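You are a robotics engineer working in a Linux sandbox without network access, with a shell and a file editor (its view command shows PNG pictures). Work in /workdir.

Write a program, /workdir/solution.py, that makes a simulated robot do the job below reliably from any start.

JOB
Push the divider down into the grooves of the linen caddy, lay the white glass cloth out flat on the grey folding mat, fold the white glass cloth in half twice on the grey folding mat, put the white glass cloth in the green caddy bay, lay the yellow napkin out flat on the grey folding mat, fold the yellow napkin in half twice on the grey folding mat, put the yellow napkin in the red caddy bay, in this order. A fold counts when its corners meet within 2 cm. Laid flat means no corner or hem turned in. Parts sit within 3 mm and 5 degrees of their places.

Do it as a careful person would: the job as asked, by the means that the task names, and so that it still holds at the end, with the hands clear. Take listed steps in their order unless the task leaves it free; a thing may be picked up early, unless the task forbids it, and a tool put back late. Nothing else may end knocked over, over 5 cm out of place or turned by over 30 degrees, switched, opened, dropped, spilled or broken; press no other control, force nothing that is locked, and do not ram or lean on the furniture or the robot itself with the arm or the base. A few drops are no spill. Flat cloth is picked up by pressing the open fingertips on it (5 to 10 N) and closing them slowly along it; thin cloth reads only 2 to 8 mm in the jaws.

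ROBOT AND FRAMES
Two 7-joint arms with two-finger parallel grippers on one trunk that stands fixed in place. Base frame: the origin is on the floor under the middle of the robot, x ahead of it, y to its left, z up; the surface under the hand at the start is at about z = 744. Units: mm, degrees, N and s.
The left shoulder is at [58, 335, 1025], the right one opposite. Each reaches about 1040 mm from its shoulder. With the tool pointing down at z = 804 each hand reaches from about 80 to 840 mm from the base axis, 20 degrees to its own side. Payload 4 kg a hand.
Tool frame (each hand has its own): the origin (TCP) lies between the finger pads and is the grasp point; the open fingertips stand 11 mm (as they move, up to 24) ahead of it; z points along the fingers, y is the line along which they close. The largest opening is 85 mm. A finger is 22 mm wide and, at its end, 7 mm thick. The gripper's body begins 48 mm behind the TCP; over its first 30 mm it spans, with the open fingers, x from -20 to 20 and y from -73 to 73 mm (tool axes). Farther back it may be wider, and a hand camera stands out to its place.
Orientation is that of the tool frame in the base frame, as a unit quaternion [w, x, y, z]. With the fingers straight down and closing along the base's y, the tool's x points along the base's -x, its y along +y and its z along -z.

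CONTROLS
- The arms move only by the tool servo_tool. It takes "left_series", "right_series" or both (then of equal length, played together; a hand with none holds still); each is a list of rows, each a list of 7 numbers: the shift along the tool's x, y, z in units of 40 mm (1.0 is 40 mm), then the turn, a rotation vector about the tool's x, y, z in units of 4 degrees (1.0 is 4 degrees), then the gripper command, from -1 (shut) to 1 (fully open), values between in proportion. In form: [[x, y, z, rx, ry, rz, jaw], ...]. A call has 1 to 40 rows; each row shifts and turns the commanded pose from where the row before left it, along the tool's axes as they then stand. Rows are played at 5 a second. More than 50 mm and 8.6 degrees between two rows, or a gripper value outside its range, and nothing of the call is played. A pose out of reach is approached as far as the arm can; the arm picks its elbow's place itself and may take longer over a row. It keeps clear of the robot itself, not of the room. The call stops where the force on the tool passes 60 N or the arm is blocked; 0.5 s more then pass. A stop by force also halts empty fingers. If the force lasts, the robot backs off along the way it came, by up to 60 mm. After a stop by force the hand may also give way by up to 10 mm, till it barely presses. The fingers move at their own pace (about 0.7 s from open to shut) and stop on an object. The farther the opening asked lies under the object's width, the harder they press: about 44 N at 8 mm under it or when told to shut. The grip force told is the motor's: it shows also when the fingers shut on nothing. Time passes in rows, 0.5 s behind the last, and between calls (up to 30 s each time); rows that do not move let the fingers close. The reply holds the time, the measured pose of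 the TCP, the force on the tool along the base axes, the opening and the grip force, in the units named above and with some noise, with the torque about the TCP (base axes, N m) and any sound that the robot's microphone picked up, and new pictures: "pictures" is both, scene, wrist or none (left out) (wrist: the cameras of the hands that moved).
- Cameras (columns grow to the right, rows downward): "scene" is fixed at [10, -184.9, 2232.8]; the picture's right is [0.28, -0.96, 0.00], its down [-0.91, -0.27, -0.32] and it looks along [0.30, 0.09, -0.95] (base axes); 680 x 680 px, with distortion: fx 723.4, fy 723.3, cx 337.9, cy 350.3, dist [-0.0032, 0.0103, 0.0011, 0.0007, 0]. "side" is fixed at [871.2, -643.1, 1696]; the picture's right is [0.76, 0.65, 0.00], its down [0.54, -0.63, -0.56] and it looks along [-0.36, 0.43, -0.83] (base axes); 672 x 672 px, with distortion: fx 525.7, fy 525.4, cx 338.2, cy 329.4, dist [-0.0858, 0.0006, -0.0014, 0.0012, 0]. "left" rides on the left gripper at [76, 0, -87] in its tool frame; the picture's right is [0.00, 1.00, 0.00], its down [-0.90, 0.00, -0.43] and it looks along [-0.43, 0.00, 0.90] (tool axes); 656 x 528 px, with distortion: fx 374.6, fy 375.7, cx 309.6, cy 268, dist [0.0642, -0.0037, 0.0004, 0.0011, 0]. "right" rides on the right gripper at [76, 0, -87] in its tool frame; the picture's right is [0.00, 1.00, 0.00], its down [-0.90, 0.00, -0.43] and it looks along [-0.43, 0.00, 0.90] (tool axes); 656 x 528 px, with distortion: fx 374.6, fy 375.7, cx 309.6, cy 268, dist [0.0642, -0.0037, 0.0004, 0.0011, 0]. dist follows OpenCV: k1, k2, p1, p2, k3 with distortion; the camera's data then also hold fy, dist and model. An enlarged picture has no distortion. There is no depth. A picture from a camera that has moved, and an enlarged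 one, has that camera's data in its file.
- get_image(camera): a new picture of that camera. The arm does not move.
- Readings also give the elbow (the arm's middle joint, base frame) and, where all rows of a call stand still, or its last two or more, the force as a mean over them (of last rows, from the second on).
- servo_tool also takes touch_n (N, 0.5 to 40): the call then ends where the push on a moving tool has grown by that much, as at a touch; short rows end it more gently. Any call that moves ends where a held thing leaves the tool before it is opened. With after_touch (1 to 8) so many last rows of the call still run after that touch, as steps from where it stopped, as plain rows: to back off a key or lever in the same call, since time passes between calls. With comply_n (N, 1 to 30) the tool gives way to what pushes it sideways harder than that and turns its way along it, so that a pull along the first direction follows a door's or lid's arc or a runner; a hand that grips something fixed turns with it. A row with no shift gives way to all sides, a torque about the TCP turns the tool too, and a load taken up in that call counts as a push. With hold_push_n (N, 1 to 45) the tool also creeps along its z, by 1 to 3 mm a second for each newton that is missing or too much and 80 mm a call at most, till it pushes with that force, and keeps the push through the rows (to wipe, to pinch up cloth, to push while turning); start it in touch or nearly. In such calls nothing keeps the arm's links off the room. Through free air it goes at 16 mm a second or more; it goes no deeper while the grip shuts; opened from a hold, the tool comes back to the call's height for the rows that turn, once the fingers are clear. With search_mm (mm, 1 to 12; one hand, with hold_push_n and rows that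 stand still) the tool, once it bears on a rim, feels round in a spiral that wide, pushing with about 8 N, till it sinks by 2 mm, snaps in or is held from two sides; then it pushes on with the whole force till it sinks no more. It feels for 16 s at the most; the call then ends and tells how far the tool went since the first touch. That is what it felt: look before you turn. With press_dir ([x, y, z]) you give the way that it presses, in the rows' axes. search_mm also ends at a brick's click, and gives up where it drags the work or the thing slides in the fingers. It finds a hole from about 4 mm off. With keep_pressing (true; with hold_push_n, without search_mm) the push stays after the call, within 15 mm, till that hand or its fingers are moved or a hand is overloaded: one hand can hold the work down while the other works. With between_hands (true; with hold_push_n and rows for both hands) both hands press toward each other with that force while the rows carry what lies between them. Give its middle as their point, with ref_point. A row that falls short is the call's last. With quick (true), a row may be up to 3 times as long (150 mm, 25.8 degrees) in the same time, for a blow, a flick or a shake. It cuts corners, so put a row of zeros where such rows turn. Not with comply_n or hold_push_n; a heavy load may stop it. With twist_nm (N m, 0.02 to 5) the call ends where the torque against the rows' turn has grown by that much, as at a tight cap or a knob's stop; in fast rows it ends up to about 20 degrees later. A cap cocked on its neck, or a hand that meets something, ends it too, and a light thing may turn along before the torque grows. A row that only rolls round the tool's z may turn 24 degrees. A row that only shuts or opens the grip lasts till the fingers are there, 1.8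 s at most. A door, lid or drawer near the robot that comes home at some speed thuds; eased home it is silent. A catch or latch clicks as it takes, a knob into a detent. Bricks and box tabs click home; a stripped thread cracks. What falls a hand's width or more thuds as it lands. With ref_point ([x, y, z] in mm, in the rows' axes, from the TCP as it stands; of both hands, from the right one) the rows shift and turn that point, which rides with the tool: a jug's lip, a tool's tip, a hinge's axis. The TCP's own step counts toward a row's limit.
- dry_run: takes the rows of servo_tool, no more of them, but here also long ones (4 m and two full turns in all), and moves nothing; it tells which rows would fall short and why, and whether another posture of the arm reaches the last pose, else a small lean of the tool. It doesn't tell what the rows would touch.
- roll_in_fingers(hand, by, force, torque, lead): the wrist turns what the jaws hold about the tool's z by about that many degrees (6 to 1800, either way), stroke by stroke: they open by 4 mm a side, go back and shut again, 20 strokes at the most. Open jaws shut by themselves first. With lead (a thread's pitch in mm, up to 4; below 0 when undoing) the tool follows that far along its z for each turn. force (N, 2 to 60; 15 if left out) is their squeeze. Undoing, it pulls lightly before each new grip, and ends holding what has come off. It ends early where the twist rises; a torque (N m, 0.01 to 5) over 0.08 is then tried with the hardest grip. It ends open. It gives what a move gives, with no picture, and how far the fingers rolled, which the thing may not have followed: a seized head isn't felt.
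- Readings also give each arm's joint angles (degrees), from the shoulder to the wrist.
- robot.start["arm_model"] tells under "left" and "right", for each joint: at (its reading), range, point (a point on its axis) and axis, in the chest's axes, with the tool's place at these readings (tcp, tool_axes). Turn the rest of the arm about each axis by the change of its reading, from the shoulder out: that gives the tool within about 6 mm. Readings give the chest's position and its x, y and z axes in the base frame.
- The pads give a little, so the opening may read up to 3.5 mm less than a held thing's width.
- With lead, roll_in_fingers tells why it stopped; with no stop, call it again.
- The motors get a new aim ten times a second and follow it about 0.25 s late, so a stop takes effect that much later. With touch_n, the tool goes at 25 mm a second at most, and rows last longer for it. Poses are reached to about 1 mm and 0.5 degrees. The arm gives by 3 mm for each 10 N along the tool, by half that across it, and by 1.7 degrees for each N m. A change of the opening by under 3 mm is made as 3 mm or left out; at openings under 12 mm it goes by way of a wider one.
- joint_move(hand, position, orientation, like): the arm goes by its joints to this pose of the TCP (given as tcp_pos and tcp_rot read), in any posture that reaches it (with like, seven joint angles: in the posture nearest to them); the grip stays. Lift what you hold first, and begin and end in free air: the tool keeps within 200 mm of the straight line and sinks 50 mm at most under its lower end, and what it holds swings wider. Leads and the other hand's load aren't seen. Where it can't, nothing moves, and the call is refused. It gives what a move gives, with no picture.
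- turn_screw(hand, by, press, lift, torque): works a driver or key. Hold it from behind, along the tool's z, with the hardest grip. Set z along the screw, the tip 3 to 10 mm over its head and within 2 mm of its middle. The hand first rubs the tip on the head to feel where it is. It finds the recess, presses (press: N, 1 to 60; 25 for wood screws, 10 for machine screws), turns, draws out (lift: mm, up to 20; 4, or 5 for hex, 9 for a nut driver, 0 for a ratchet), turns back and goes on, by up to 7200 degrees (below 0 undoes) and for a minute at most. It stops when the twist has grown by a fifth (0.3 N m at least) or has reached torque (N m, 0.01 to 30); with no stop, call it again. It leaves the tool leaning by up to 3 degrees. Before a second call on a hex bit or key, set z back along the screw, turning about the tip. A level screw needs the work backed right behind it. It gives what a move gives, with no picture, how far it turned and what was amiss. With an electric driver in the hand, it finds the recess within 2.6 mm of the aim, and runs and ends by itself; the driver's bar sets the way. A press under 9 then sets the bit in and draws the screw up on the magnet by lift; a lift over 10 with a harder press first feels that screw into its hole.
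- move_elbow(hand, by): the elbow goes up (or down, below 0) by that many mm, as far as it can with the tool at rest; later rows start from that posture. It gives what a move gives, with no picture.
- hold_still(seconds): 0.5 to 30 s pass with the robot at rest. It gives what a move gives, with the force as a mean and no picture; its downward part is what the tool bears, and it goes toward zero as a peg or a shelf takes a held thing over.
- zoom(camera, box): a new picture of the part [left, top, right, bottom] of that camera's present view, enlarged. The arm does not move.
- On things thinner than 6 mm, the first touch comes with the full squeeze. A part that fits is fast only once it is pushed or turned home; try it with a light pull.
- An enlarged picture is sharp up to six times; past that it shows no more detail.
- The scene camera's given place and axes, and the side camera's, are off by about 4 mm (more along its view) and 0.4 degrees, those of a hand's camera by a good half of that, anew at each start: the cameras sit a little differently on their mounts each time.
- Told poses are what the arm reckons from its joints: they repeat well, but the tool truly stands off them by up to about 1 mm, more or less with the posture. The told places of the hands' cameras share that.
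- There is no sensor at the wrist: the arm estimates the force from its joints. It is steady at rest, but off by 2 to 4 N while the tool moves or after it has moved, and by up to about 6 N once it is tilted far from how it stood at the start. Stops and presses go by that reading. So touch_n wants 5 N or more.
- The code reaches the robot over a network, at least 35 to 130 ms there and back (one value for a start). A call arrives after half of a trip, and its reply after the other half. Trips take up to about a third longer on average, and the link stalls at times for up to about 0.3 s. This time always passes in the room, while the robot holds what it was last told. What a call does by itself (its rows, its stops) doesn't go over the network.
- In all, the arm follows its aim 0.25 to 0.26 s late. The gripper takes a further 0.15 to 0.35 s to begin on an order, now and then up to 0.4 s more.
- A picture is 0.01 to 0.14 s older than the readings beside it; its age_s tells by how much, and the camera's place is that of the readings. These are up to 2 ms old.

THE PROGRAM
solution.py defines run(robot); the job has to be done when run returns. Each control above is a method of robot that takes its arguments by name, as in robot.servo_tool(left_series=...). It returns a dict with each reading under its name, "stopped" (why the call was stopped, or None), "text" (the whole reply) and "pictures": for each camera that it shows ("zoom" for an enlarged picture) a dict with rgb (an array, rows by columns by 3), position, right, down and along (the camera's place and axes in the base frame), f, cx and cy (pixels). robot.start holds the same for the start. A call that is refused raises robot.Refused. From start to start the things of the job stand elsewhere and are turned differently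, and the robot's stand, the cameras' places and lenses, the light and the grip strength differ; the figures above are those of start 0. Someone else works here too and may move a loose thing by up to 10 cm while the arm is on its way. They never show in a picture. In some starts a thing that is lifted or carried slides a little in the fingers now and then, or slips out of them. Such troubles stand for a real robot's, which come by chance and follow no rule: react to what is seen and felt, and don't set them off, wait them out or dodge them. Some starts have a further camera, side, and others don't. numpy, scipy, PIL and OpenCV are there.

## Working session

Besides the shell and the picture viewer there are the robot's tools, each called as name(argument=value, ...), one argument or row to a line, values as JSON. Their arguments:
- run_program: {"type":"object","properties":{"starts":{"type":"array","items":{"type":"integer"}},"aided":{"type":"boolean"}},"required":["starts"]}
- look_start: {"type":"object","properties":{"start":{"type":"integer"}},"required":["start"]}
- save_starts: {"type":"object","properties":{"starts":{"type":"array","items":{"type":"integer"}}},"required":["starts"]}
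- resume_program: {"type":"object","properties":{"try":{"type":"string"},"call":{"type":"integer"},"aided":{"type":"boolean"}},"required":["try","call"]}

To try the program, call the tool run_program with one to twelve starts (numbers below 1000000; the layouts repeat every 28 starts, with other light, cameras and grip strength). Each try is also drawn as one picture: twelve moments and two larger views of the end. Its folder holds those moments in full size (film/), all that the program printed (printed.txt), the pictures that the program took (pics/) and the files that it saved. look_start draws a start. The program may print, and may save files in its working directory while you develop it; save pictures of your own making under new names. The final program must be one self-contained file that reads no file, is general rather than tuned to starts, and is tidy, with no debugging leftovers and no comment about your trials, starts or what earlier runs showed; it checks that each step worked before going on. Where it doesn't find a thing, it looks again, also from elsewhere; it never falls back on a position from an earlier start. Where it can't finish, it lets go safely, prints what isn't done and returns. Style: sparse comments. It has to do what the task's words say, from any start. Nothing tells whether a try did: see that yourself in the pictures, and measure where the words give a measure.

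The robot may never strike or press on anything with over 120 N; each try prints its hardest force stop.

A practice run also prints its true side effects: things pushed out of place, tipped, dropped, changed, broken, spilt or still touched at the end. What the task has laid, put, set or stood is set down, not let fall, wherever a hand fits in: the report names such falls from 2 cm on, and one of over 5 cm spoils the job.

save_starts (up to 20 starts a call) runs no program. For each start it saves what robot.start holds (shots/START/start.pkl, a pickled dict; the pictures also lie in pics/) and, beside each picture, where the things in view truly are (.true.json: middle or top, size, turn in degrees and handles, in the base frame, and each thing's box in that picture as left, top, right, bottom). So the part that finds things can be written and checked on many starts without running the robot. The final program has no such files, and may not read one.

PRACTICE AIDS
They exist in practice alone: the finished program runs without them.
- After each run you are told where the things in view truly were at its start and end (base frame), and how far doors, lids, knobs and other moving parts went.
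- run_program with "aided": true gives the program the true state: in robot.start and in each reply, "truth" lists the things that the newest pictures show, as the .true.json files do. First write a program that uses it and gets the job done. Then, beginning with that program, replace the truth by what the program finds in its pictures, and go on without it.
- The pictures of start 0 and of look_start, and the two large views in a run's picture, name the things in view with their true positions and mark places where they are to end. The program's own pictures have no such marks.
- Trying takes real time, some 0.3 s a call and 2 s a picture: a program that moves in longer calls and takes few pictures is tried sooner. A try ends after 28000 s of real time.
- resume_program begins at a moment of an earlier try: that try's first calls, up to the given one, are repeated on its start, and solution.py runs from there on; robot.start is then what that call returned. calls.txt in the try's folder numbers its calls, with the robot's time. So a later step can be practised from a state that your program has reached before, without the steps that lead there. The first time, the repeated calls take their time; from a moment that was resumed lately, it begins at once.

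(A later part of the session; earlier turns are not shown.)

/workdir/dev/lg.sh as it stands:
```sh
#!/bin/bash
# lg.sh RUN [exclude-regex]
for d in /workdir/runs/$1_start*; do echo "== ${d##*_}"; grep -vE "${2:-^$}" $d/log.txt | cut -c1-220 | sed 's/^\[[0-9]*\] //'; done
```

```bash
cd /workdir; dev/lg.sh 034 'hang \[|down \[|err|^\S+     |FOLD1|drag|gripped|mids'
```

```text
== start11
  pinch [(3.2, 5.7, 742), (2.7, 5.0, 741)] 758.0
2stack left F 8 step 4 went 9.4 held [9, 0, -1, 9] after [9, 0, 0, 8] z 742.0 f [-2, 6]
2stack right F 8 step 4 went 7.7 held [-1, 7, 0, 0] after [-1, 5, 0, 0] z 746.0 f [-5, 7]
2stack left F 40 step 4 went 0.6 held [0, 0, 0, 0] after [4, 0, 0, 4] z 742.0 f [-8, 38]
2stack right F 40 step 4 went 0.7 held [0, 0, 0, 0] after [0, 3, 0, 0] z 745.7 f [-8, 36]
2stack left F 3 step 1 went 9.6 held [10, 0, -1, 9] after [9, 0, -1, 8] z 742.3 f [-3, 3]
2stack right F 3 step 1 went 8.0 held [-1, 8, 0, 0] after [-1, 5, 0, 0] z 746.1 f [-3, 4]
== start123
  pinch [(2.8, 8.6, 742), (2.8, 8.4, 742)] 758.0
slid L [7, 10] R [-3, 7] [449, -290, 745] [366, 59, 745] 760.0
  edge corr -1.25 width 143 eo 3.1
  pinch [(2.4, 5.2, 747), (2.4, 11.1, 746)] 777.0
hang s [-53, -17, -20, -42] b [54, 32, 47, 48] z [31, 29, 25, 29] [(2.4, 4.5), (2.4, 11.7)]
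FOLD2 a [1, -3, 2, 0] b [10, -12, -3, 4] spread 22 [748, 745, 747, 747] 774.0 0.27
4stack at 30,70 dir 1 F -1 step 4 went 13.5 held [16, 0, 8, 11] after [13, 0, 7, 10] z 747.5 f [-4, 5]
4stack at 30,70 dir -1 F 8 step 12 went 10.5 held [9, 0, 0, 3] after [10, 0, 0, 4] z 748.2 f [-4, 7]
4stack at 30,70 dir 1 F 8 step 1 went 12.5 held [15, 0, 0, 6] after [10, 0, 0, 4] z 747.4 f [-4, 7]
4stack at 30,70 dir -1 F 30 step 4 went 1.6 held [0, 0, 0, 0] after [14, 0, 0, 1] z 747.6 f [-11, 27]
after a [0, -5, 3, 2] b [15, -8, -6, -1] spread 24 [746, 745, 747, 748] 774.0 0.27
== start151
  pinch [(2.4, 21.9, 742), (3.6, 3.7, 742)] 758.0
slid L [5, 10] R [-4, 8] [449, -289, 745] [369, 62, 745] 761.0
  edge corr 0.25 width 146 eo 3.7
  pinch [(2.7, 3.1, 747), (2.7, 5.3, 746)] 776.0
hang s [-55, -20, -22, -40] b [52, 30, 49, 49] z [33, 29, 26, 29] [(2.4, 2.5), (2.7, 5.2)]
FOLD2 a [-3, -2, 4, 1] b [13, -14, -4, 5] spread 27 [746, 745, 746, 747] 773.0 0.28
4stack at 25,120 dir 1 F 8 step 4 went 12.3 held [12, 0, 7, 10] after [11, 0, 6, 10] z 746.7 f [-4, 10]
4stack at 25,120 dir -1 F -1 step 4 went 12.2 held [7, 0, 0, 7] after [8, 0, 0, 7] z 747.5 f [-3, 3]
4stack at 60,105 dir 1 F 8 step 4 went 12.4 held [12, 0, 0, 2] after [10, 0, 0, 2] z 746.9 f [-5, 8]
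4stack at 25,30 dir -1 F -1 step 4 went 12.2 held [11, 0, 1, 7] after [13, 0, 1, 7] z 748.1 f [-3, 4]
after a [2, -5, 3, 0] b [14, -13, -8, 8] spread 28 [745, 745, 746, 745] 772.0 0.28
== start39
  pinch [(2.7, 10.0, 741), (3.0, 3.3, 743)] 758.0
2stack left F 8 step 1 went 9.2 held [9, -1, -1, 9] after [9, -1, 0, 8] z 741.9 f [-3, 8]
2stack right F 8 step 1 went 8.2 held [-1, 8, 0, 0] after [-1, 6, 0, 0] z 746.2 f [-3, 6]
2stack left F 40 step 1 went 0.9 held [0, 0, 0, 0] after [7, 0, 0, 7] z 741.5 f [-5, 40]
2stack right F 40 step 1 went 0.8 held [0, 0, 0, 0] after [0, 6, 0, 0] z 746.0 f [-9, 38]
2stack left F 20 step 12 went 9.1 held [10, 0, -1, 10] after [10, 0, -1, 9] z 741.6 f [-7, 20]
2stack right F 20 step 12 went 5.8 held [0, 6, 1, 0] after [0, 4, 0, 0] z 746.1 f [-6, 20]
== start67
  pinch [(2.8, 11.4, 742), (2.8, 6.8, 742)] 758.0
slid L [8, 9] R [-4, 6] [451, -289, 745] [367, 60, 745] 759.0
  edge corr -2.5 width 144 eo 2.9
  pinch [(6.8, 21.7, 748), (1.9, 31.5, 746)] 787.0
hang s [-62, -17, -17, -57] b [13, 22, 32, 36] z [19, 44, 27, 33] [(1.9, 32.2), (1.9, 31.6)]
FOLD2 a [25, -25, -2, 2] b [-3, -10, -2, 14] spread 51 [745, 745, 745, 745] 778.0 0.28
4stack at 30,105 dir 1 F 8 step 4 went 13.8 held [15, 0, 3, 10] after [19, 0, 3, 13] z 746.2 f [-4, 8]
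4stack at 30,105 dir -1 F 8 step 4 went 10.2 held [7, 0, 0, 0] after [8, 0, 1, 1] z 745.9 f [-6, 7]
4stack at 25,30 dir 1 F 3 step 4 went 13.6 held [14, 0, 1, 1] after [13, 0, 0, 0] z 746.5 f [-1, 3]
4stack at 25,30 dir -1 F 20 step 4 went 6.2 held [4, 0, 0, 0] after [7, 0, 0, 0] z 746.0 f [-9, 18]
after a [32, -30, -6, 3] b [-12, -2, 3, 10] spread 62 [745, 745, 745, 746] 780.0 0.28
== start95
  pinch [(2.9, 12.0, 742), (2.9, 8.8, 741)] 758.0
slid L [6, 11] R [-1, 8] [455, -290, 745] [369, 58, 745] 758.0
  edge corr -2.75 width 144 eo 3.7
  pinch [(3.1, 8.1, 746), (1.9, 35.9, 745)] 780.0
hang s [-39, 8, 9, -38] b [49, 14, 30, 47] z [30, 35, 29, 29] [(2.4, 5.7), (1.9, 35.5)]
FOLD2 a [3, -3, 0, 0] b [19, -23, -9, 13] spread 42 [745, 745, 746, 745] 773.0 0.28
4stack at 30,105 dir 1 F 3 step 4 went 12.9 held [16, 0, 8, 9] after [15, 0, 7, 9] z 747.7 f [-4, 5]
4stack at 30,105 dir -1 F 20 step 4 went 5.5 held [4, 0, 0, 1] after [7, 1, 1, 1] z 747.4 f [-8, 19]
4stack at 25,30 dir 1 F 8 step 12 went 12.8 held [12, 10, 11, 13] after [11, 8, 8, 9] z 747.8 f [-5, 9]
4stack at 25,30 dir -1 F 8 step 1 went 10.5 held [11, 0, 0, 1] after [14, 0, 0, 2] z 747.4 f [-2, 8]
after a [4, -6, 0, 2] b [24, -19, -13, 8] spread 44 [745, 745, 746, 745] 771.0 0.28
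```

```bash
cd /workdir; ls; ls dev; cat dev/motion.py dev/view.py dev/dbg.py
```

```text
__pycache__
dev
pics
runs
shots
solution.py
start0
b17.py
b21.py
b26.py
b27.py
base0.py
dbg.py
e1.py
e10.py
e11.py
e12.py
e13.py
e14.py
e15.py
e16.py
e17.py
e18.py
e19.py
e2.py
e20.py
e21.py
e22.py
e23.py
e24.py
e25.py
e26.py
e27.py
e28.py
e3.py
e4.py
e5.py
e6.py
e7.py
e8.py
e9.py
k1.py
lg.sh
mont.py
motion.py
pics.py
pm.py
queue.txt
reach.py
shape.py
truth.py
view.py
import math

import cv2
import numpy as np
from scipy import ndimage, optimize
from scipy.spatial.transform import Rotation

HANDS = ("left", "right")
SIDE = {"left": 1.0, "right": -1.0}
UP = np.array([0.0, 0.0, 1.0])
TIP = 24.0
SHUT = 0.0


class Trouble(Exception):
    pass


def norm(v):
    return float(np.linalg.norm(v))


def unit(v):
    return np.asarray(v, float) / max(norm(v), 1e-9)


def at(p, z):
    return np.array([p[0], p[1], z], float)


def flat(v):
    return at(v, 0.0)


def heading(v):
    return math.degrees(math.atan2(v[1], v[0]))


def toward(degrees):
    return np.array([math.cos(math.radians(degrees)), math.sin(math.radians(degrees)), 0.0])


def turned(axis, degrees):
    return Rotation.from_rotvec(unit(axis) * math.radians(degrees)).as_matrix()


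def upright(yaw):
    """Fingers down; at yaw 180 they close along y with the camera on the far side."""
    return turned(UP, yaw) @ np.diag([-1.0, 1.0, -1.0])


def leaned(frame, way, degrees):
    """The frame with its wrist tipped toward a level direction."""
    return turned(np.cross(UP, way), degrees) @ frame


def split(frame, h):
    """Lean (a rotation vector) and yaw, in the span that this arm's last joint covers."""
    back = -frame[:, 2]
    lean = unit(np.cross(UP, back)) * math.acos(np.clip(back[2], -1, 1))
    level = Rotation.from_rotvec(-lean).as_matrix() @ frame
    seam = SIDE[h] * 40
    return lean, (heading(-level[:, 0]) - seam) % 360 + seam


def blend(a, b, t, h):
    (lean_a, yaw_a), (lean_b, yaw_b) = split(a, h), split(b, h)
    lean = Rotation.from_rotvec(lean_a + (lean_b - lean_a) * t).as_matrix()
    return lean @ upright(yaw_a + (yaw_b - yaw_a) * t)


def angle_between(a, b):
    return math.degrees(Rotation.from_matrix(a.T @ b).magnitude())


def closing_along(way, near_yaw=180.0):
    return upright((heading(way) - 90 - near_yaw + 90) % 180 - 90 + near_yaw)


class Arms:
    def __init__(self, robot):
        self.robot = robot
        self.now = dict(robot.start)
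        self.opening = {h: 85.0 for h in HANDS}
        chest = np.array(robot.start["chest position"], float)
        self.shoulder, self.span, self.hand_length = {}, {}, {}
        for h in HANDS:
            model = robot.start["arm_model"][h]
            points = np.array(model["point"], float)
            self.shoulder[h] = chest + points[1]
            self.span[h] = norm(points[3] - points[1]) + norm(points[5] - points[3])
            self.hand_length[h] = norm(model["tcp"] - points[5])

    def call(self, control, **arguments):
        reply = getattr(self.robot, control)(**arguments)
        self.now.update(reply)
        return reply

    def place(self, h):
        return np.array(self.now[h + "_tcp_pos"], float)

    def frame(self, h):
        w, x, y, z = self.now[h + "_tcp_rot"]
        return Rotation.from_quat([x, y, z, w]).as_matrix()

    def tip(self, h):
        return self.place(h) + TIP * self.frame(h)[:, 2]

    def width(self, h):
        return self.now[h + "_width"]

    def force(self, h):
        return np.array(self.now[h + "_ft_force"], float)

    def spare_reach(self, h, place, frame):
        wrist = place - self.hand_length[h] * frame[:, 2]
        return self.span[h] - 12 - norm(wrist - self.shoulder[h])

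    def rows(self, h, poses):
        p, f = self.place(h), self.frame(h)
        rows = []
        for q, g, opening in poses:
            turn = Rotation.from_matrix(f.T @ g).as_rotvec(degrees=True)
            rows.append([*map(float, f.T @ (q - p) / 40), *map(float, turn / 4), opening / 42.5 - 1])
            p, f = q, g
        return rows

    def follow(self, paths, step=40.0, turn=7.0, **options):
        """Plays lists of (place, frame, opening), equally long for both hands, cut into rows."""
        last = {h: (self.place(h), self.frame(h)) for h in paths}
        poses = {h: [] for h in paths}
        for i in range(len(next(iter(paths.values())))):
            count = 1
            for h, path in paths.items():
                (p, f), (q, g, _) = last[h], path[i]
                swing = sum(angle_between(blend(f, g, t, h), blend(f, g, t + 0.5, h)) for t in (0, 0.5))
                count = max(count, math.ceil(norm(q - p) / step), math.ceil(swing / turn))
            for h, path in paths.items():
                (p, f), (q, g, opening) = last[h], path[i]
                poses[h] += [(p + (q - p) * k / count, blend(f, g, k / count, h), opening)
                             for k in range(1, count + 1)]
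                last[h] = q, g
        total = len(next(iter(poses.values())))
        for i in range(0, total, 40):
            series = {h + "_series": self.rows(h, poses[h][i:i + 40]) for h in poses}
            reply = self.call("servo_tool", **series, **options)
            for h in poses:
                self.opening[h] = poses[h][i:i + 40][-1][2]
            if reply["stopped"]:
                break
        return reply

    def pose(self, h, place=None, frame=None, opening=None):
        return (self.place(h) if place is None else np.asarray(place, float),
                self.frame(h) if frame is None else frame,
                self.opening[h] if opening is None else float(opening))

    def move(self, goals, **options):
        return self.follow({h: [self.pose(h, *goal)] for h, goal in goals.items()}, **options)

    def shift(self, hands, by, **options):
        return self.move({h: (self.place(h) + by,) for h in hands}, **options)

    def grip(self, hands, opening):
        return self.move({h: (None, None, opening) for h in hands})

    def travel(self, goals, height=870.0):
        """Up, across and down, to (place, frame, opening) of each hand."""
        paths = {}
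        for h, goal in goals.items():
            q, g, opening = self.pose(h, *goal)
            p = self.place(h)
            paths[h] = [self.pose(h, at(p, max(p[2], height))),
                        (at(q, max(q[2], height)), g, opening), (q, g, opening)]
        return self.follow(paths)

    def unwind(self):
        for h in HANDS:
            x, y, z, w = Rotation.from_matrix(upright(180)).as_quat()
            self.call("joint_move", hand=h, position=[430.0, SIDE[h] * 330, 1020.0],
                      orientation=[float(v) for v in (w, x, y, z)], like=[-25, 15, -30, 95, 8, 72, -10])


class View:
    """One picture with its camera model."""

    def __init__(self, picture):
        self.rgb = np.asarray(picture["rgb"])
        self.eye = np.array(picture["position"], float)
        self.axes = np.array([picture["right"], picture["down"], picture["along"]], float)
        self.f = np.array([picture["f"], picture.get("fy", picture["f"])], float)
        self.centre = np.array([picture["cx"], picture["cy"]], float)
        self.dist = np.array(picture.get("dist", [0] * 5), float)

    def pixels(self, points):
        q = (np.asarray(points, float) - self.eye) @ self.axes.T
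        depth = np.maximum(q[..., 2], 1e-3)
        x, y = np.clip(q[..., 0] / depth, -1.5, 1.5), np.clip(q[..., 1] / depth, -1.5, 1.5)
        k1, k2, p1, p2, k3 = self.dist
        r = x * x + y * y
        gain = 1 + r * (k1 + r * (k2 + r * k3))
        u = x * gain + 2 * p1 * x * y + p2 * (r + 2 * x * x)
        v = y * gain + 2 * p2 * x * y + p1 * (r + 2 * y * y)
        return np.stack([u, v], -1) * self.f + self.centre

    def rays(self, pixels):
        matrix = np.array([[self.f[0], 0, self.centre[0]], [0, self.f[1], self.centre[1]], [0, 0, 1]])
        q = cv2.undistortPoints(np.asarray(pixels, float).reshape(-1, 1, 2), matrix, self.dist)[:, 0]
        return np.c_[q, np.ones(len(q))] @ self.axes

    def on_level(self, pixels, z):
        rays = self.rays(pixels)
        return self.eye + rays * ((z - self.eye[2]) / rays[:, 2:])

    def sample(self, image, points, outside=0):
        p = self.pixels(points).astype(np.float32)
        return cv2.remap(image, p[..., 0], p[..., 1], cv2.INTER_LINEAR, borderValue=outside)


def grid(middle, half, z, step=1.0):
    """Points on a level; rows run along x, columns along y."""
    x, y = (middle[i] + np.arange(-half[i], half[i] + step / 2, step) for i in (0, 1))
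    return np.stack(np.broadcast_arrays(x[:, None], y[None, :], float(z)), -1)

import os, re, time
T0 = time.time()
def log(*a):
    with open('log.txt', 'a') as f: print('[%d]' % (time.time() - T0), *a, file=f)
def I(v): return np.round(np.array(v, float)).astype(int).tolist()
def startno():
    return int(re.search(r'start(\d+)', os.getcwd()).group(1))
SEEN = {}
def thing(b, name):
    for t in b.now.get('truth', []): SEEN[t['name']] = t
    for n, t in SEEN.items():
        if name in n: return t
def corners(b, name): return np.array(thing(b, name)['own_corners'])
def state(b, name, tag=''):
    t = thing(b, name); log(tag, I(t['own_corners']), t['top_z'], t['lies_open'], 't', b.now['clock'])
def grips(b): return [(b.width(h), b.now[h + '_finger_force']) for h in HANDS]
def variant():
    import fcntl, json
    with open('/workdir/dev/queue.txt', 'r+') as f:
        fcntl.flock(f, fcntl.LOCK_EX); L = f.read().splitlines(); f.seek(0); f.truncate(); f.write('\n'.join(L[1:]))
    log('VARIANT', L[0]); return eval('dict(' + L[0] + ')')
def resumed(robot):
    if 'arm_model' not in robot.start:
        import pickle; s = pickle.load(open('/workdir/shots/0/start.pkl', 'rb'))
        for k in ('arm_model', 'chest position'): robot.start.setdefault(k, s[k])
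    return Arms(robot)
def peek(b, p, half=170, cam='side'):
    import json
    if cam not in b.robot.start['pictures']: cam = 'scene'
    v = View(b.robot.start['pictures'][cam])
    c = v.pixels(np.array(p, float)); r = half * v.f[0] / norm(p - v.eye)
    b.call('zoom', camera=cam, box=[int(max(0, c[0] - r)), int(max(0, c[1] - r)), int(min(670, c[0] + r)), int(min(670, c[1] + r))])
def aim(b, h, target, way, dist=260, down=40):
    # point the wrist camera at target from direction `way` (level, from target to camera)
    d = -(unit(way) * math.cos(math.radians(down)) + UP * math.sin(math.radians(down)))
    right = unit(np.cross(d, UP)); dn = np.cross(d, right)
    cam = np.array([[0, 1, 0], [-.9, 0, -.43], [-.43, 0, .9]]); cam /= np.linalg.norm(cam, axis=1)[:, None]
    F = np.array([right, dn, d]).T @ cam
    u, _, vt = np.linalg.svd(F); F = u @ vt
    return (np.array(target) - d * dist - F @ np.array([76, 0, -87.]), F, 85)
```

```bash
cd /workdir; cat dev/b17.py dev/b21.py dev/b27.py dev/e28.py
```

```text
X = np.array([1., 0, 0]); Y = np.array([0, 1., 0])
def pinch(b, spec, z, w=44, F=8, k=0.0, yaws=None):
    # spec: hand -> (centre, dir); k=.5 keeps the finger on the +dir side in place
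    goals = {}
    for h, (p, d) in spec.items():
        f = closing_along(d, (yaws or {}).get(h, 180))
        goals[h] = (at(p, z + TIP - (w / 85) ** 2.5 * 13), f, w)
    b.travel({h: (g[0] + UP * 25, g[1], w) for h, g in goals.items()}, 830)
    b.move({h: (g[0] + UP * 2, g[1]) for h, g in goals.items()})
    err = [I(b.place(h) - goals[h][0]) for h in spec]
    b.follow({h: [b.pose(h)] * 4 for h in spec}, hold_push_n=F)
    ws = np.linspace(w, 13, max(2, round((w - 13) / 7.5)) + 1)[1:]
    rise = lambda x: UP * 13 * ((w / 85) ** 2.5 - (x / 85) ** 2.5)
    b.follow({h: [(b.place(h) + spec[h][1] * k * (w - x) + rise(x), b.frame(h), x) for x in ws] for h in spec}, hold_push_n=F)
    b.grip(spec, SHUT)
    log('  pinch', err if np.abs(err).max() > 4 else '', [(b.width(h), b.now[h + '_finger_force'], round(b.tip(h)[2])) for h in spec], thing(b, 'white')['top_z'])

def both(m, u, sep, lean, opening=SHUT):
    f = leaned(closing_along(u), -np.cross(u, UP), lean)
    return {h: (m + SIDE[h] * u * sep / 2 - TIP * f[:, 2], f, opening) for h in HANDS}
def play(b, seq, **kw): return b.follow({h: [s[h] for s in seq] for h in seq[0]}, **kw)
def sides(C): return [round(norm(C[i] - C[(i + 1) % 4])) for i in range(4)]

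def lay(b, name, mat, L, W, how):
    for attempt in range(3):
        C = corners(b, name)
        spec = {}
        for h, c, o, f in (('left', C[0], C[1], C[3]), ('right', C[1], C[0], C[2])):
            u, v = unit(flat(o - c)), unit(flat(f - c))
            spec[h] = (c + v * 14 + u * 27, u)
        pinch(b, spec, 743, k=.5)
        r = b.shift(HANDS, np.array([8, 0, 40.]), step=15)
        if min(b.width(h) for h in HANDS) > 1 and not r['stopped']: break
        b.shift(HANDS, np.array([-8, 0, -33.])); b.grip(HANDS, 40); b.shift(HANDS, UP * 40)
    else:
        return False
    sep = W - 2 * 49 + 14
    m0 = (b.tip('left') + b.tip('right')) / 2; u0 = unit(flat(b.tip('left') - b.tip('right'))); v0 = np.cross(u0, UP)
    top = 745 + L + 5
    xn = mat[0] - L / 2 + 10; xf = mat[0] + 160
    r = play(b, [both(at(m0 + v0 * 100, 745 + 190), u0, sep, 10), both(at(m0 + v0 * 150, top), u0, sep, 20), both(np.array([xf, mat[1], top]), Y, sep, 20)], step=30)
    r = play(b, [both(np.array([xf, mat[1], 745 + L - 35]), Y, sep, 20), both(np.array([xf - 70, mat[1], 745 + L - 75]), Y, sep, 15), both(np.array([xn + 30, mat[1], 745 + 25]), Y, sep, 5), both(np.array([xn, mat[1], 745 + 6]), Y, sep, 0)], step=20)
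    if how == 0:
        b.move({h: (b.place(h) + SIDE[h] * Y * 25 + UP * 2, None, 50) for h in HANDS}, step=8)
        b.move({h: (b.place(h) + SIDE[h] * Y * 25 + UP * 25,) for h in HANDS})
    else:
        b.shift(HANDS, -UP * 3)
        b.follow({h: [b.pose(h)] * 4 for h in HANDS}, hold_push_n=8)
        b.follow({h: [(b.place(h) + SIDE[h] * Y * x / 2, b.frame(h), x) for x in (14, 22, 30, 38, 46, 52, 52)] for h in HANDS}, hold_push_n=8)
        if how == 2: b.move({h: (b.place(h) + SIDE[h] * Y * 15,) for h in HANDS}, step=5, hold_push_n=8)
        b.shift(HANDS, UP * 35)
    C = corners(b, name)
    log('LAY', how, 'sides', sides(C), I(C[0] - mat), I(C[1] - mat), thing(b, name)['top_z'])
    return True

def look(b, mat):
    b.travel({'left': (np.array([mat[0] - 50, mat[1] + 330, 950]), upright(180)), 'right': (np.array([mat[0] - 30, mat[1], 1040]), leaned(upright(180), toward(180), 8), 85)})
    b.call('get_image', camera='right')


def pair(m, u, sep, splay=0, way=None, lean=0, opening=SHUT, twist=0):
    out = {}
    for h in HANDS:
        o = SIDE[h] * u
        f = leaned(upright(heading(o) + 180 + twist), o, splay)
        if lean: f = leaned(f, way, lean)
        out[h] = (m + o * sep / 2 - TIP * f[:, 2], f, opening)
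    return out

def pinch2(b, m, u, sep, splay, w, F, twist=0):
    drop = lambda x: 13 * (x / 85) ** 2.5
    b.travel(pair(m + UP * 25, u, sep + 30, splay, opening=w, twist=twist), 830)
    play(b, [pair(m + UP * 20, u, sep, splay, opening=w, twist=twist), pair(m + UP * (2 - drop(w)), u, sep, splay, opening=w, twist=twist)])
    b.follow({h: [b.pose(h)] * 4 for h in HANDS}, hold_push_n=F)
    ws = np.linspace(w, 13, max(2, round((w - 13) / 7.5)) + 1)[1:]
    b.follow({h: [(b.place(h) + UP * (drop(w) - drop(x)), b.frame(h), x) for x in ws] for h in HANDS}, hold_push_n=F)
    b.grip(HANDS, SHUT)
    log('  pinch', [(b.width(h), b.now[h + '_finger_force'], round(b.tip(h)[2])) for h in HANDS], thing(b, 'white')['top_z'])

def drape(b, m0, u0, sep, splay, hang, land, u, v, length, floor=745):
    r = play(b, [pair(at(m0, floor + hang + 25), u0, sep, splay)], step=20)
    r = play(b, [pair(at(land - v * 35, floor + hang + 30), u, sep, splay)], step=20, turn=4)
    state(b, 'white', ' hang'); log('   ', grips(b), r['stopped'])
    r = play(b, [pair(at(land + v * 25, floor + hang - 20), u, sep, splay), pair(at(land + v * (length - 45), floor + 28), u, sep, splay), pair(at(land + v * (length - 15), floor + 10), u, sep, splay)], step=15)
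    state(b, 'white', ' down'); log('   ', grips(b), r['stopped'], [I(b.tip(h)) for h in HANDS])
    b.move({h: (b.place(h) + v * 15, None, 32) for h in HANDS}, step=5)
    b.shift(HANDS, v * 30, step=10)
    b.shift(HANDS, UP * 50)

def outline(b, mat, z):
    view = View(b.now['pictures']['right']); G = grid(mat, (170, 210), z)
    im = view.sample(view.rgb, G).astype(np.float32)
    seen = ndimage.binary_erosion(im.sum(-1) > 0, iterations=4)
    L = np.log(cv2.GaussianBlur(im, (0, 0), 1.5) + 4); s = L[..., 0] - L[..., 2] + 0.12 * L[..., 1]
    lo, hi = np.percentile(s[seen], [12, 93])
    lab, n = ndimage.label(ndimage.binary_opening(seen & (s > (lo + hi) / 2), iterations=2))
    m = ndimage.binary_fill_holes(lab == 1 + np.argmax(np.bincount(lab.ravel())[1:]))
    return G[m]

def fold1(b, name, mat, L, W, w, phi, z=746):
    C = corners(b, name); u = unit(flat(C[3] - C[2]))
    P = dict(left=C[3] + unit(flat(C[0] - C[3])) * (L / 2 - 3) - u * 19, right=C[2] + unit(flat(C[1] - C[2])) * L / 2 + u * 19)
    m = at((P['left'] + P['right']) / 2, z); u = unit(flat(P['left'] - P['right'])); sep = norm(flat(P['left'] - P['right']))
    pinch2(b, m, u, sep, 0, w, 8)
    u1 = toward(90 + phi); v = np.cross(u1, UP)
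    drape(b, m, u, sep, 0, L / 2 - w / 2, mat - X * 15 - v * 88, u1, v, L / 2 + 10)
    C = corners(b, name)
    log('FOLD1', w, 'gaps', I(C[3] - C[0]), I(C[2] - C[1]), 'sides', sides(C), thing(b, name)['top_z'], thing(b, name)['lies_open'])

def spread(b, name, tag):
    C = corners(b, name); t = thing(b, name)
    log(tag, 'spread', round(max(norm(p - q) for p in C for q in C)), I(C - C.mean(0)), 'at', I(C.mean(0)), t['top_z'], t['lies_open'])

def edge_grip(b, h, edge, out, inside=30, outside=8, roll=0, F=8, z=745, keep=1.0):
    # rear finger presses `inside` mm in, front finger slides on the mat
    w = inside + outside
    f = leaned(closing_along(out), out, roll); y = f[:, 1] * np.sign(f[:, 1] @ out)
    drop = lambda x: TIP - 13 * (x / 85) ** 2.5
    mid = at(edge + out * (outside - inside) / 2, z + 3 + w / 2 * abs(math.sin(math.radians(roll))))
    p = mid - drop(w) * f[:, 2]
    b.travel({h: (p + UP * 30, f, w)}, 830); b.move({h: (p + UP * 2,)})
    b.follow({h: [b.pose(h)] * 4}, hold_push_n=F)
    ws = np.linspace(w, 13, max(2, round((w - 13) / 6)) + 1)[1:]
    p = b.place(h); s = math.sin(math.radians(roll))
    b.follow({h: [(p - flat(y) * (w - x) * (keep - .5) - UP * (w - x) / 2 * s - (drop(x) - drop(w)) * f[:, 2], f, x) for x in ws]}, hold_push_n=F)
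    b.grip([h], SHUT)
    log('  grip', grips(b)[1], I(b.tip(h)), I(b.force(h)))


def ahead(x): return TIP - 13 * (x / 85) ** 2.5
def pinch_any(b, spec, F, pics=None):
    # spec: hand -> (start centre of tips, end centre, frame, opening)
    def pose(h, t, up=0, base=None):
        p, q, f, w = spec[h]; x = w + (13 - w) * t
        return (p + (q - p) * (w - x) / w - ahead(x) * f[:, 2] + UP * up + (0 if base is None else base[h]), f, x)
    mid = sum(s[0] for s in spec.values()) / len(spec)
    b.travel({h: (pose(h, 0, 28)[0] + unit(flat(spec[h][0] - mid)) * 15,) + pose(h, 0)[1:] for h in spec}, 830)
    b.follow({h: [pose(h, 0, 22), pose(h, 0, 3)] for h in spec}, **({'pictures': 'wrist'} if pics else {}))
    log('  err', [I(b.place(h) - pose(h, 0, 3)[0]) for h in spec])
    b.follow({h: [b.pose(h)] * 4 for h in spec}, hold_push_n=F)
    base = {h: b.place(h) - pose(h, 0)[0] for h in spec}
    b.follow({h: [pose(h, t, 0, base) for t in np.linspace(0, 1, 6)[1:]] for h in spec}, hold_push_n=F)
    b.grip(spec, SHUT)
    log('  pinch', [(b.width(h), b.now[h + '_finger_force'], round(b.tip(h)[2])) for h in spec], thing(b, 'white')['top_z'])

def mask_points(view, G):
    im = view.sample(view.rgb, G).astype(np.float32)
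    L = np.log(cv2.GaussianBlur(im, (0, 0), 1.0) + 4); return L[..., 0] - L[..., 2] + 0.12 * L[..., 1], L[..., 1]

def report(b, name, tag, v):
    C = corners(b, name); u = np.cross(UP, v); G = (C - C.mean(0)) @ np.array([-v, -u]).T
    log(tag, 'a', I(G[:, 0]), 'b', I(G[:, 1]), 'spread', round(max(norm(p - q) for p in C for q in C)), thing(b, name)['top_z'], thing(b, name)['lies_open'])



def edge_seen(b, E, u, v):
    ts = np.arange(-14, 26, .5); G = E + u * ts[:, None, None] + v * np.arange(-12, 12, .5)[None, :, None]
    g = mask_points(View(b.now['pictures']['right']), G)[1].mean(1); e = ts[np.argmax(np.diff(g))]
    return e

def report2(b, name, tag, out, u):
    C = corners(b, name); G = (C - C.mean(0)) @ np.array([-out, -u]).T
    log(tag, 'a', I(G[:, 0]), 'b', I(G[:, 1]), 'spread', round(max(norm(p - q) for p in C for q in C)), I(C[:, 2]), thing(b, name)['top_z'], thing(b, name)['lies_open'])

def carry(b, name, mat, out, u, inside, roll, bay, lean, H=62):
    B = np.array(thing(b, bay)['top']); d = toward(thing(b, 'linen')['yaw']); d = d * np.sign(d @ out)
    Q = outline(b, mat, 755); c = Q.mean(0)
    front = Q[(Q - c) @ out > 45]; t = (front - c) @ u
    mid = c + u * (t.min() + t.max()) / 2
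    edge = mid + out * ((Q[abs((Q - mid) @ u) < 11] - mid) @ out).max()
    f0 = closing_along(out)
    b.move({'right': (at(edge, 900), f0), 'left': aim(b, 'left', at(edge, 780) + out * 100, toward(100), 400, 45)})
    w = inside + 8; f = leaned(f0, out, roll)
    pinch_any(b, {'right': (at(edge, 747) - out * (inside - w / 2) + UP * w / 2 * math.sin(math.radians(roll)), at(edge, 747) - out * inside, f, w)}, 8)
    report2(b, name, '  gripped', out, u)
    t0 = flat(b.tip('right')); t1 = flat(B) - d * 150; L = norm(t1 - t0)
    def over(p, way, z, a): g = leaned(closing_along(way), way, a); return {'right': (at(p, z) - TIP * g[:, 2], g, SHUT)}
    seq = []
    for s in np.linspace(0, 1, 11)[1:]:
        p = (2*s**3-3*s*s+1) * t0 + (s**3-2*s*s+s) * L * out + (3*s*s-2*s**3) * t1 + (s**3-s*s) * L * d
        dp = (6*s*s-6*s) * t0 + (3*s*s-4*s+1) * L * out + (6*s-6*s*s) * t1 + (3*s*s-2*s) * L * d
        way = unit(unit(dp) + out * (1 - s) + d * s)
        seq.append(over(p, way, 755 + (H - 10) * s, lean * min(1, 3 * s)))
    play(b, seq, step=15); u1 = np.cross(UP, d); report2(b, name, '  drag', d, u1); b.call('get_image', camera='left')
    r = play(b, [over(B - d * 30, d, 745 + H, lean), over(B + d * 55, d, 790, 0), over(B + d * 70, d, 762, 0)], step=15)
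    report2(b, name, '  in', d, u1); log('   ', grips(b)[1], r['stopped'])
    b.move({'right': (b.place('right') + d * 4 + UP * 2, None, 26)}, step=3)
    b.shift(['right'], UP * 60)
    report2(b, name, 'END %s %d %d lean %d' % (bay, inside, roll, lean), d, u1)
    b.move({'right': (at(B - X * 60, 960), upright(180), 85)}, pictures='wrist')


def gaps(b, name, tag):
    C = corners(b, name); v = unit(flat(C[1] + C[2] - C[0] - C[3])); u = np.cross(UP, v); M = np.array([u, v]).T
    log(tag, 'L', I((C[3] - C[0]) @ M), 'R', I((C[2] - C[1]) @ M), I(C[2]), I(C[3]), thing(b, name)['top_z'])

def slide(b, moves, F=8):
    b.travel({h: (at(p, 775 + TIP), closing_along(d), SHUT) for h, (p, d) in moves.items()}, 810)
    b.move({h: (at(p, 750 + TIP),) for h, (p, d) in moves.items()})
    b.follow({h: [b.pose(h)] * 4 for h in moves}, hold_push_n=F)
    b.move({h: (b.place(h) + d,) for h, (p, d) in moves.items()}, step=4, hold_push_n=F); b.shift(moves, UP * 30)


def grab2(b, name, mat, over, soff, sinset, w=46, F=8):
    C = corners(b, name); v = unit(flat(C[1] + C[2] - C[0] - C[3])); u = np.cross(UP, v)
    Q = outline(b, mat, 746); c = at(C.mean(0), 746)
    t = (Q[abs((Q - c) @ v) < 25] - c) @ u; lo, hi = np.percentile(t, 0.3), t.max()
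    E = c + u * lo
    fr = upright(heading(-u) + 180); fl = leaned(upright(heading(u) + 180), u, 4 if sinset < 30 else 8)
    b.travel({'right': (E + UP * 18 - ahead(w) * fr[:, 2], fr, w)}, 830); b.call('get_image', camera='right')
    e = edge_seen(b, E, u, v); log('  edge corr', e, 'width', round(hi - lo)); E = E + u * e
    S = c + u * (hi + e - sinset) + v * soff
    p = E + u * (over - 11)
    pinch_any(b, {'left': (S + UP * 2, S + UP * 2, fl, w), 'right': (p, p, fr, w)}, F)
    return v, u

def grab4(b, name, mat, over, sinset, eoff, soff, w=46, F=8):
    C = corners(b, name); v = unit(flat(C[1] + C[2] - C[0] - C[3])); u = np.cross(UP, v)
    Q = outline(b, mat, 746); c = at(C.mean(0), 746); eo = ((C[2] + C[3]) / 2 - c) @ v - eoff
    t = (Q[abs((Q - c) @ v) < 25] - c) @ u; lo, hi = np.percentile(t, 0.3), t.max()
    A = (Q - c) @ u; V = (Q - c) @ v
    log('  mids', [round((V[abs(A - a) < 3].min() + V[abs(A - a) < 3].max()) / 2, 1) for a in (25, 60, 100, 120)], 'lo,hi', round(lo), round(hi))
    E = c + u * lo + v * eo
    f0 = upright(heading(-u) + 180); fl = leaned(upright(heading(u) + 180), u, 4)
    b.travel({'right': (E + UP * 18 - ahead(w) * f0[:, 2], f0, w)}, 830); b.call('get_image', camera='right')
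    e = edge_seen(b, E, u, v) / 2; log('  edge corr', e, 'width', round(hi - lo), 'eo', round(eo, 1)); E = E + u * e
    S = c + u * (hi + e - sinset) + v * soff
    p = E + u * (over - 11)
    pinch_any(b, {'left': (S + UP * 2, S + UP * 2, fl, w), 'right': (p, p, f0, w)}, F)
    return v, u

def nudge(b, h, p, d, F=8, z=752):
    b.travel({h: (at(p, z + 30 + TIP), closing_along(d), SHUT)}, 830)
    b.move({h: (at(p, z + TIP),)})
    b.follow({h: [b.pose(h)] * 6}, hold_push_n=F); z0 = b.tip(h)[2]
    b.move({h: (b.place(h) + d,)}, step=4, hold_push_n=F); log('   pressed at', round(z0), round(b.tip(h)[2]), I(b.force(h))); b.shift([h], UP * 35)

def fold2m(b, name, v, u, half=180):
    P = {h: at(b.tip(h), 745) for h in HANDS}; R = {h: b.frame(h) for h in HANDS}; c = (P['left'] + P['right']) / 2
    k = half - 180
    def go(d, points, tag=None, **kw):
        o = 200 + k
        r = b.follow({h: [(P[h] + d * (s - o) + UP * z - TIP * R[h][:, 2], R[h], SHUT) for s, z in points] for h in HANDS}, **kw)
        if r['stopped']: log('STOP', r['stopped'])
        if tag:
            C = corners(b, name); log(tag, 's', I((C - c) @ d + o), 'b', I((C - c) @ -u), 'z', I(C[:, 2] - 745), grips(b))
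    go(v, [(200 + k, 197 + k), (-25, 197 + k)], 'hang', step=18)
    go(v, [(0, 165 + k), (45, 158 + k), (225 + k, 28), (250 + k, 10)], step=14)
    b.grip(HANDS, 26); b.move({h: (b.place(h) + u * SIDE[h] * 28 + UP * 10,) for h in HANDS}, step=10); b.shift(HANDS, UP * 50)
    report2(b, name, 'FOLD2', v, u)

def carry2(b, name, mat, out, u, bay, mode, H=62):
    B = np.array(thing(b, bay)['top']); d = toward(thing(b, 'linen')['yaw']); d = d * np.sign(d @ out)
    Q = outline(b, mat, 755); c = Q.mean(0)
    front = Q[(Q - c) @ out > 45]; t = (front - c) @ u
    mid = c + u * (t.min() + t.max()) / 2
    edge = mid + out * ((Q[abs((Q - mid) @ u) < 11] - mid) @ out).max()
    f0 = closing_along(out)
    if mode == 'pin':
        inside, roll = 20, 5; w = inside + 8; f = leaned(f0, out, roll)
        pinch_any(b, {'right': (at(edge, 747) - out * (inside - w / 2) + UP * w / 2 * math.sin(math.radians(roll)), at(edge, 747) - out * inside, f, w)}, 8)
    else:
        inside, roll = 27, 12; w = inside + 7; f = leaned(f0, out, roll)
        pinch_any(b, {'right': (at(edge, 746) - out * (inside - w / 2) + UP * w / 2 * math.sin(math.radians(roll)), at(edge, 746) - out * 10, f, w)}, 6)
    report2(b, name, '  gripped', out, u)
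    t0 = flat(b.tip('right')); t1 = flat(B) - d * 150; L = norm(t1 - t0)
    def over(p, way, z, a): g = leaned(closing_along(way), way, a); return {'right': (at(p, z) - TIP * g[:, 2], g, SHUT)}
    seq = []
    for s in np.linspace(0, 1, 11)[1:]:
        p = (2*s**3-3*s*s+1) * t0 + (s**3-2*s*s+s) * L * out + (3*s*s-2*s**3) * t1 + (s**3-s*s) * L * d
        dp = (6*s*s-6*s) * t0 + (3*s*s-4*s+1) * L * out + (6*s-6*s*s) * t1 + (3*s*s-2*s) * L * d
        way = unit(unit(dp) + out * (1 - s) + d * s)
        seq.append(over(p, way, 755 + (H - 10) * s, 0))
    play(b, seq, step=15); u1 = np.cross(UP, d); report2(b, name, '  drag', d, u1)
    r = play(b, [over(B - d * 30, d, 745 + H, 0), over(B + d * 55, d, 790, 0), over(B + d * 70, d, 762, 0)], step=15)
    log('   ', grips(b)[1], r['stopped'])
    b.move({'right': (b.place('right') + d * 4 + UP * 2, None, 26)}, step=3)
    b.shift(['right'], UP * 60)
    report2(b, name, 'END %s %s' % (bay, mode), d, u1)

def probe(b, name, h, p, d, F, step, z, tag):
    C = corners(b, name); e = unit(d)
    b.travel({h: (at(p, z + 22 + TIP), b.frame(h), SHUT)}, 800)
    b.move({h: (at(p, z + TIP),)})
    if F > 0:
        b.follow({h: [b.pose(h)] * (5 if F < 20 else 8)}, hold_push_n=F); p0 = b.place(h)
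        b.move({h: (p0 + d,)}, step=step, hold_push_n=F)
    else:
        b.follow({h: [b.pose(h)] * 5}, hold_push_n=6); b.shift([h], UP * -F); p0 = b.place(h)
        b.move({h: (p0 + d,)}, step=step)
    D1 = (corners(b, name) - C) @ e; f = b.force(h); z1 = b.tip(h)[2]; went = (b.place(h) - p0) @ e
    b.shift([h], UP * 22)
    D2 = (corners(b, name) - C) @ e
    log(tag, 'F', F, 'step', step, 'went', round(went, 1), 'held', I(D1), 'after', I(D2), 'z', round(z1, 1), 'f', I([f @ e, f[2]]))

def run(robot):
    b = Arms(robot); k = startno() // 28 % 6; name = 'white'
    mat = np.array(thing(b, 'mat')['top'])
    b.unwind()
    if k < 2:
        fold1(b, name, mat + Y * 110, 280, 360, 46, 0, 742)
        b.move({h: (None, upright(180)) for h in HANDS})
        for i, (F, step) in enumerate([[(8, 4), (40, 4), (3, 1)], [(8, 1), (40, 1), (20, 12)]][k]):
            for h, c, sg in (('left', 0, 1), ('right', 1, -1)):
                C = corners(b, name); v = unit(flat(C[1] + C[2] - C[0] - C[3])); u = np.cross(UP, v)
                probe(b, name, h, C[c] + v * sg * 35 + u * 30, u * 10 * (1 if i % 2 == 0 else -1), F, step, 750, '2stack ' + h)
        return
    fold1(b, name, mat, 280, 360, 46, 14, 742)
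    C = corners(b, name); v = unit(flat(C[1] + C[2] - C[0] - C[3])); u = np.cross(UP, v)
    slide(b, {'right': (C[1] + u * 95 - v * 25, u * 8)})
    gaps(b, name, 'slid')
    look(b, mat)
    v, u = grab4(b, name, mat, 9, 33, 1, 4)
    fold2m(b, name, v, u)
    b.travel({'left': (np.array([mat[0] - 50, mat[1] + 330, 950]), upright(180)), 'right': (b.place('right') - v * 100, upright(194))})
    tests = [[(30, 105, 8, 4), (30, 105, 8, 4), (25, 30, 3, 4), (25, 30, 20, 4)],
             [(30, 105, 3, 4), (30, 105, 20, 4), (25, 30, 8, 12), (25, 30, 8, 1)],
             [(30, 70, -1, 4), (30, 70, 8, 12), (30, 70, 8, 1), (30, 70, 30, 4)],
             [(25, 120, 8, 4), (25, 120, -1, 4), (60, 105, 8, 4), (25, 30, -1, 4)]][k - 2]
    for i, (a, c, F, step) in enumerate(tests):
        C = corners(b, name); sg = 1 if i % 2 == 0 else -1
        probe(b, name, 'right', C[0] + v * a + u * c, u * 14 * sg, F, step, 753, '4stack at %d,%d dir %d' % (a, c, sg))
    report2(b, name, 'after', v, u)
```

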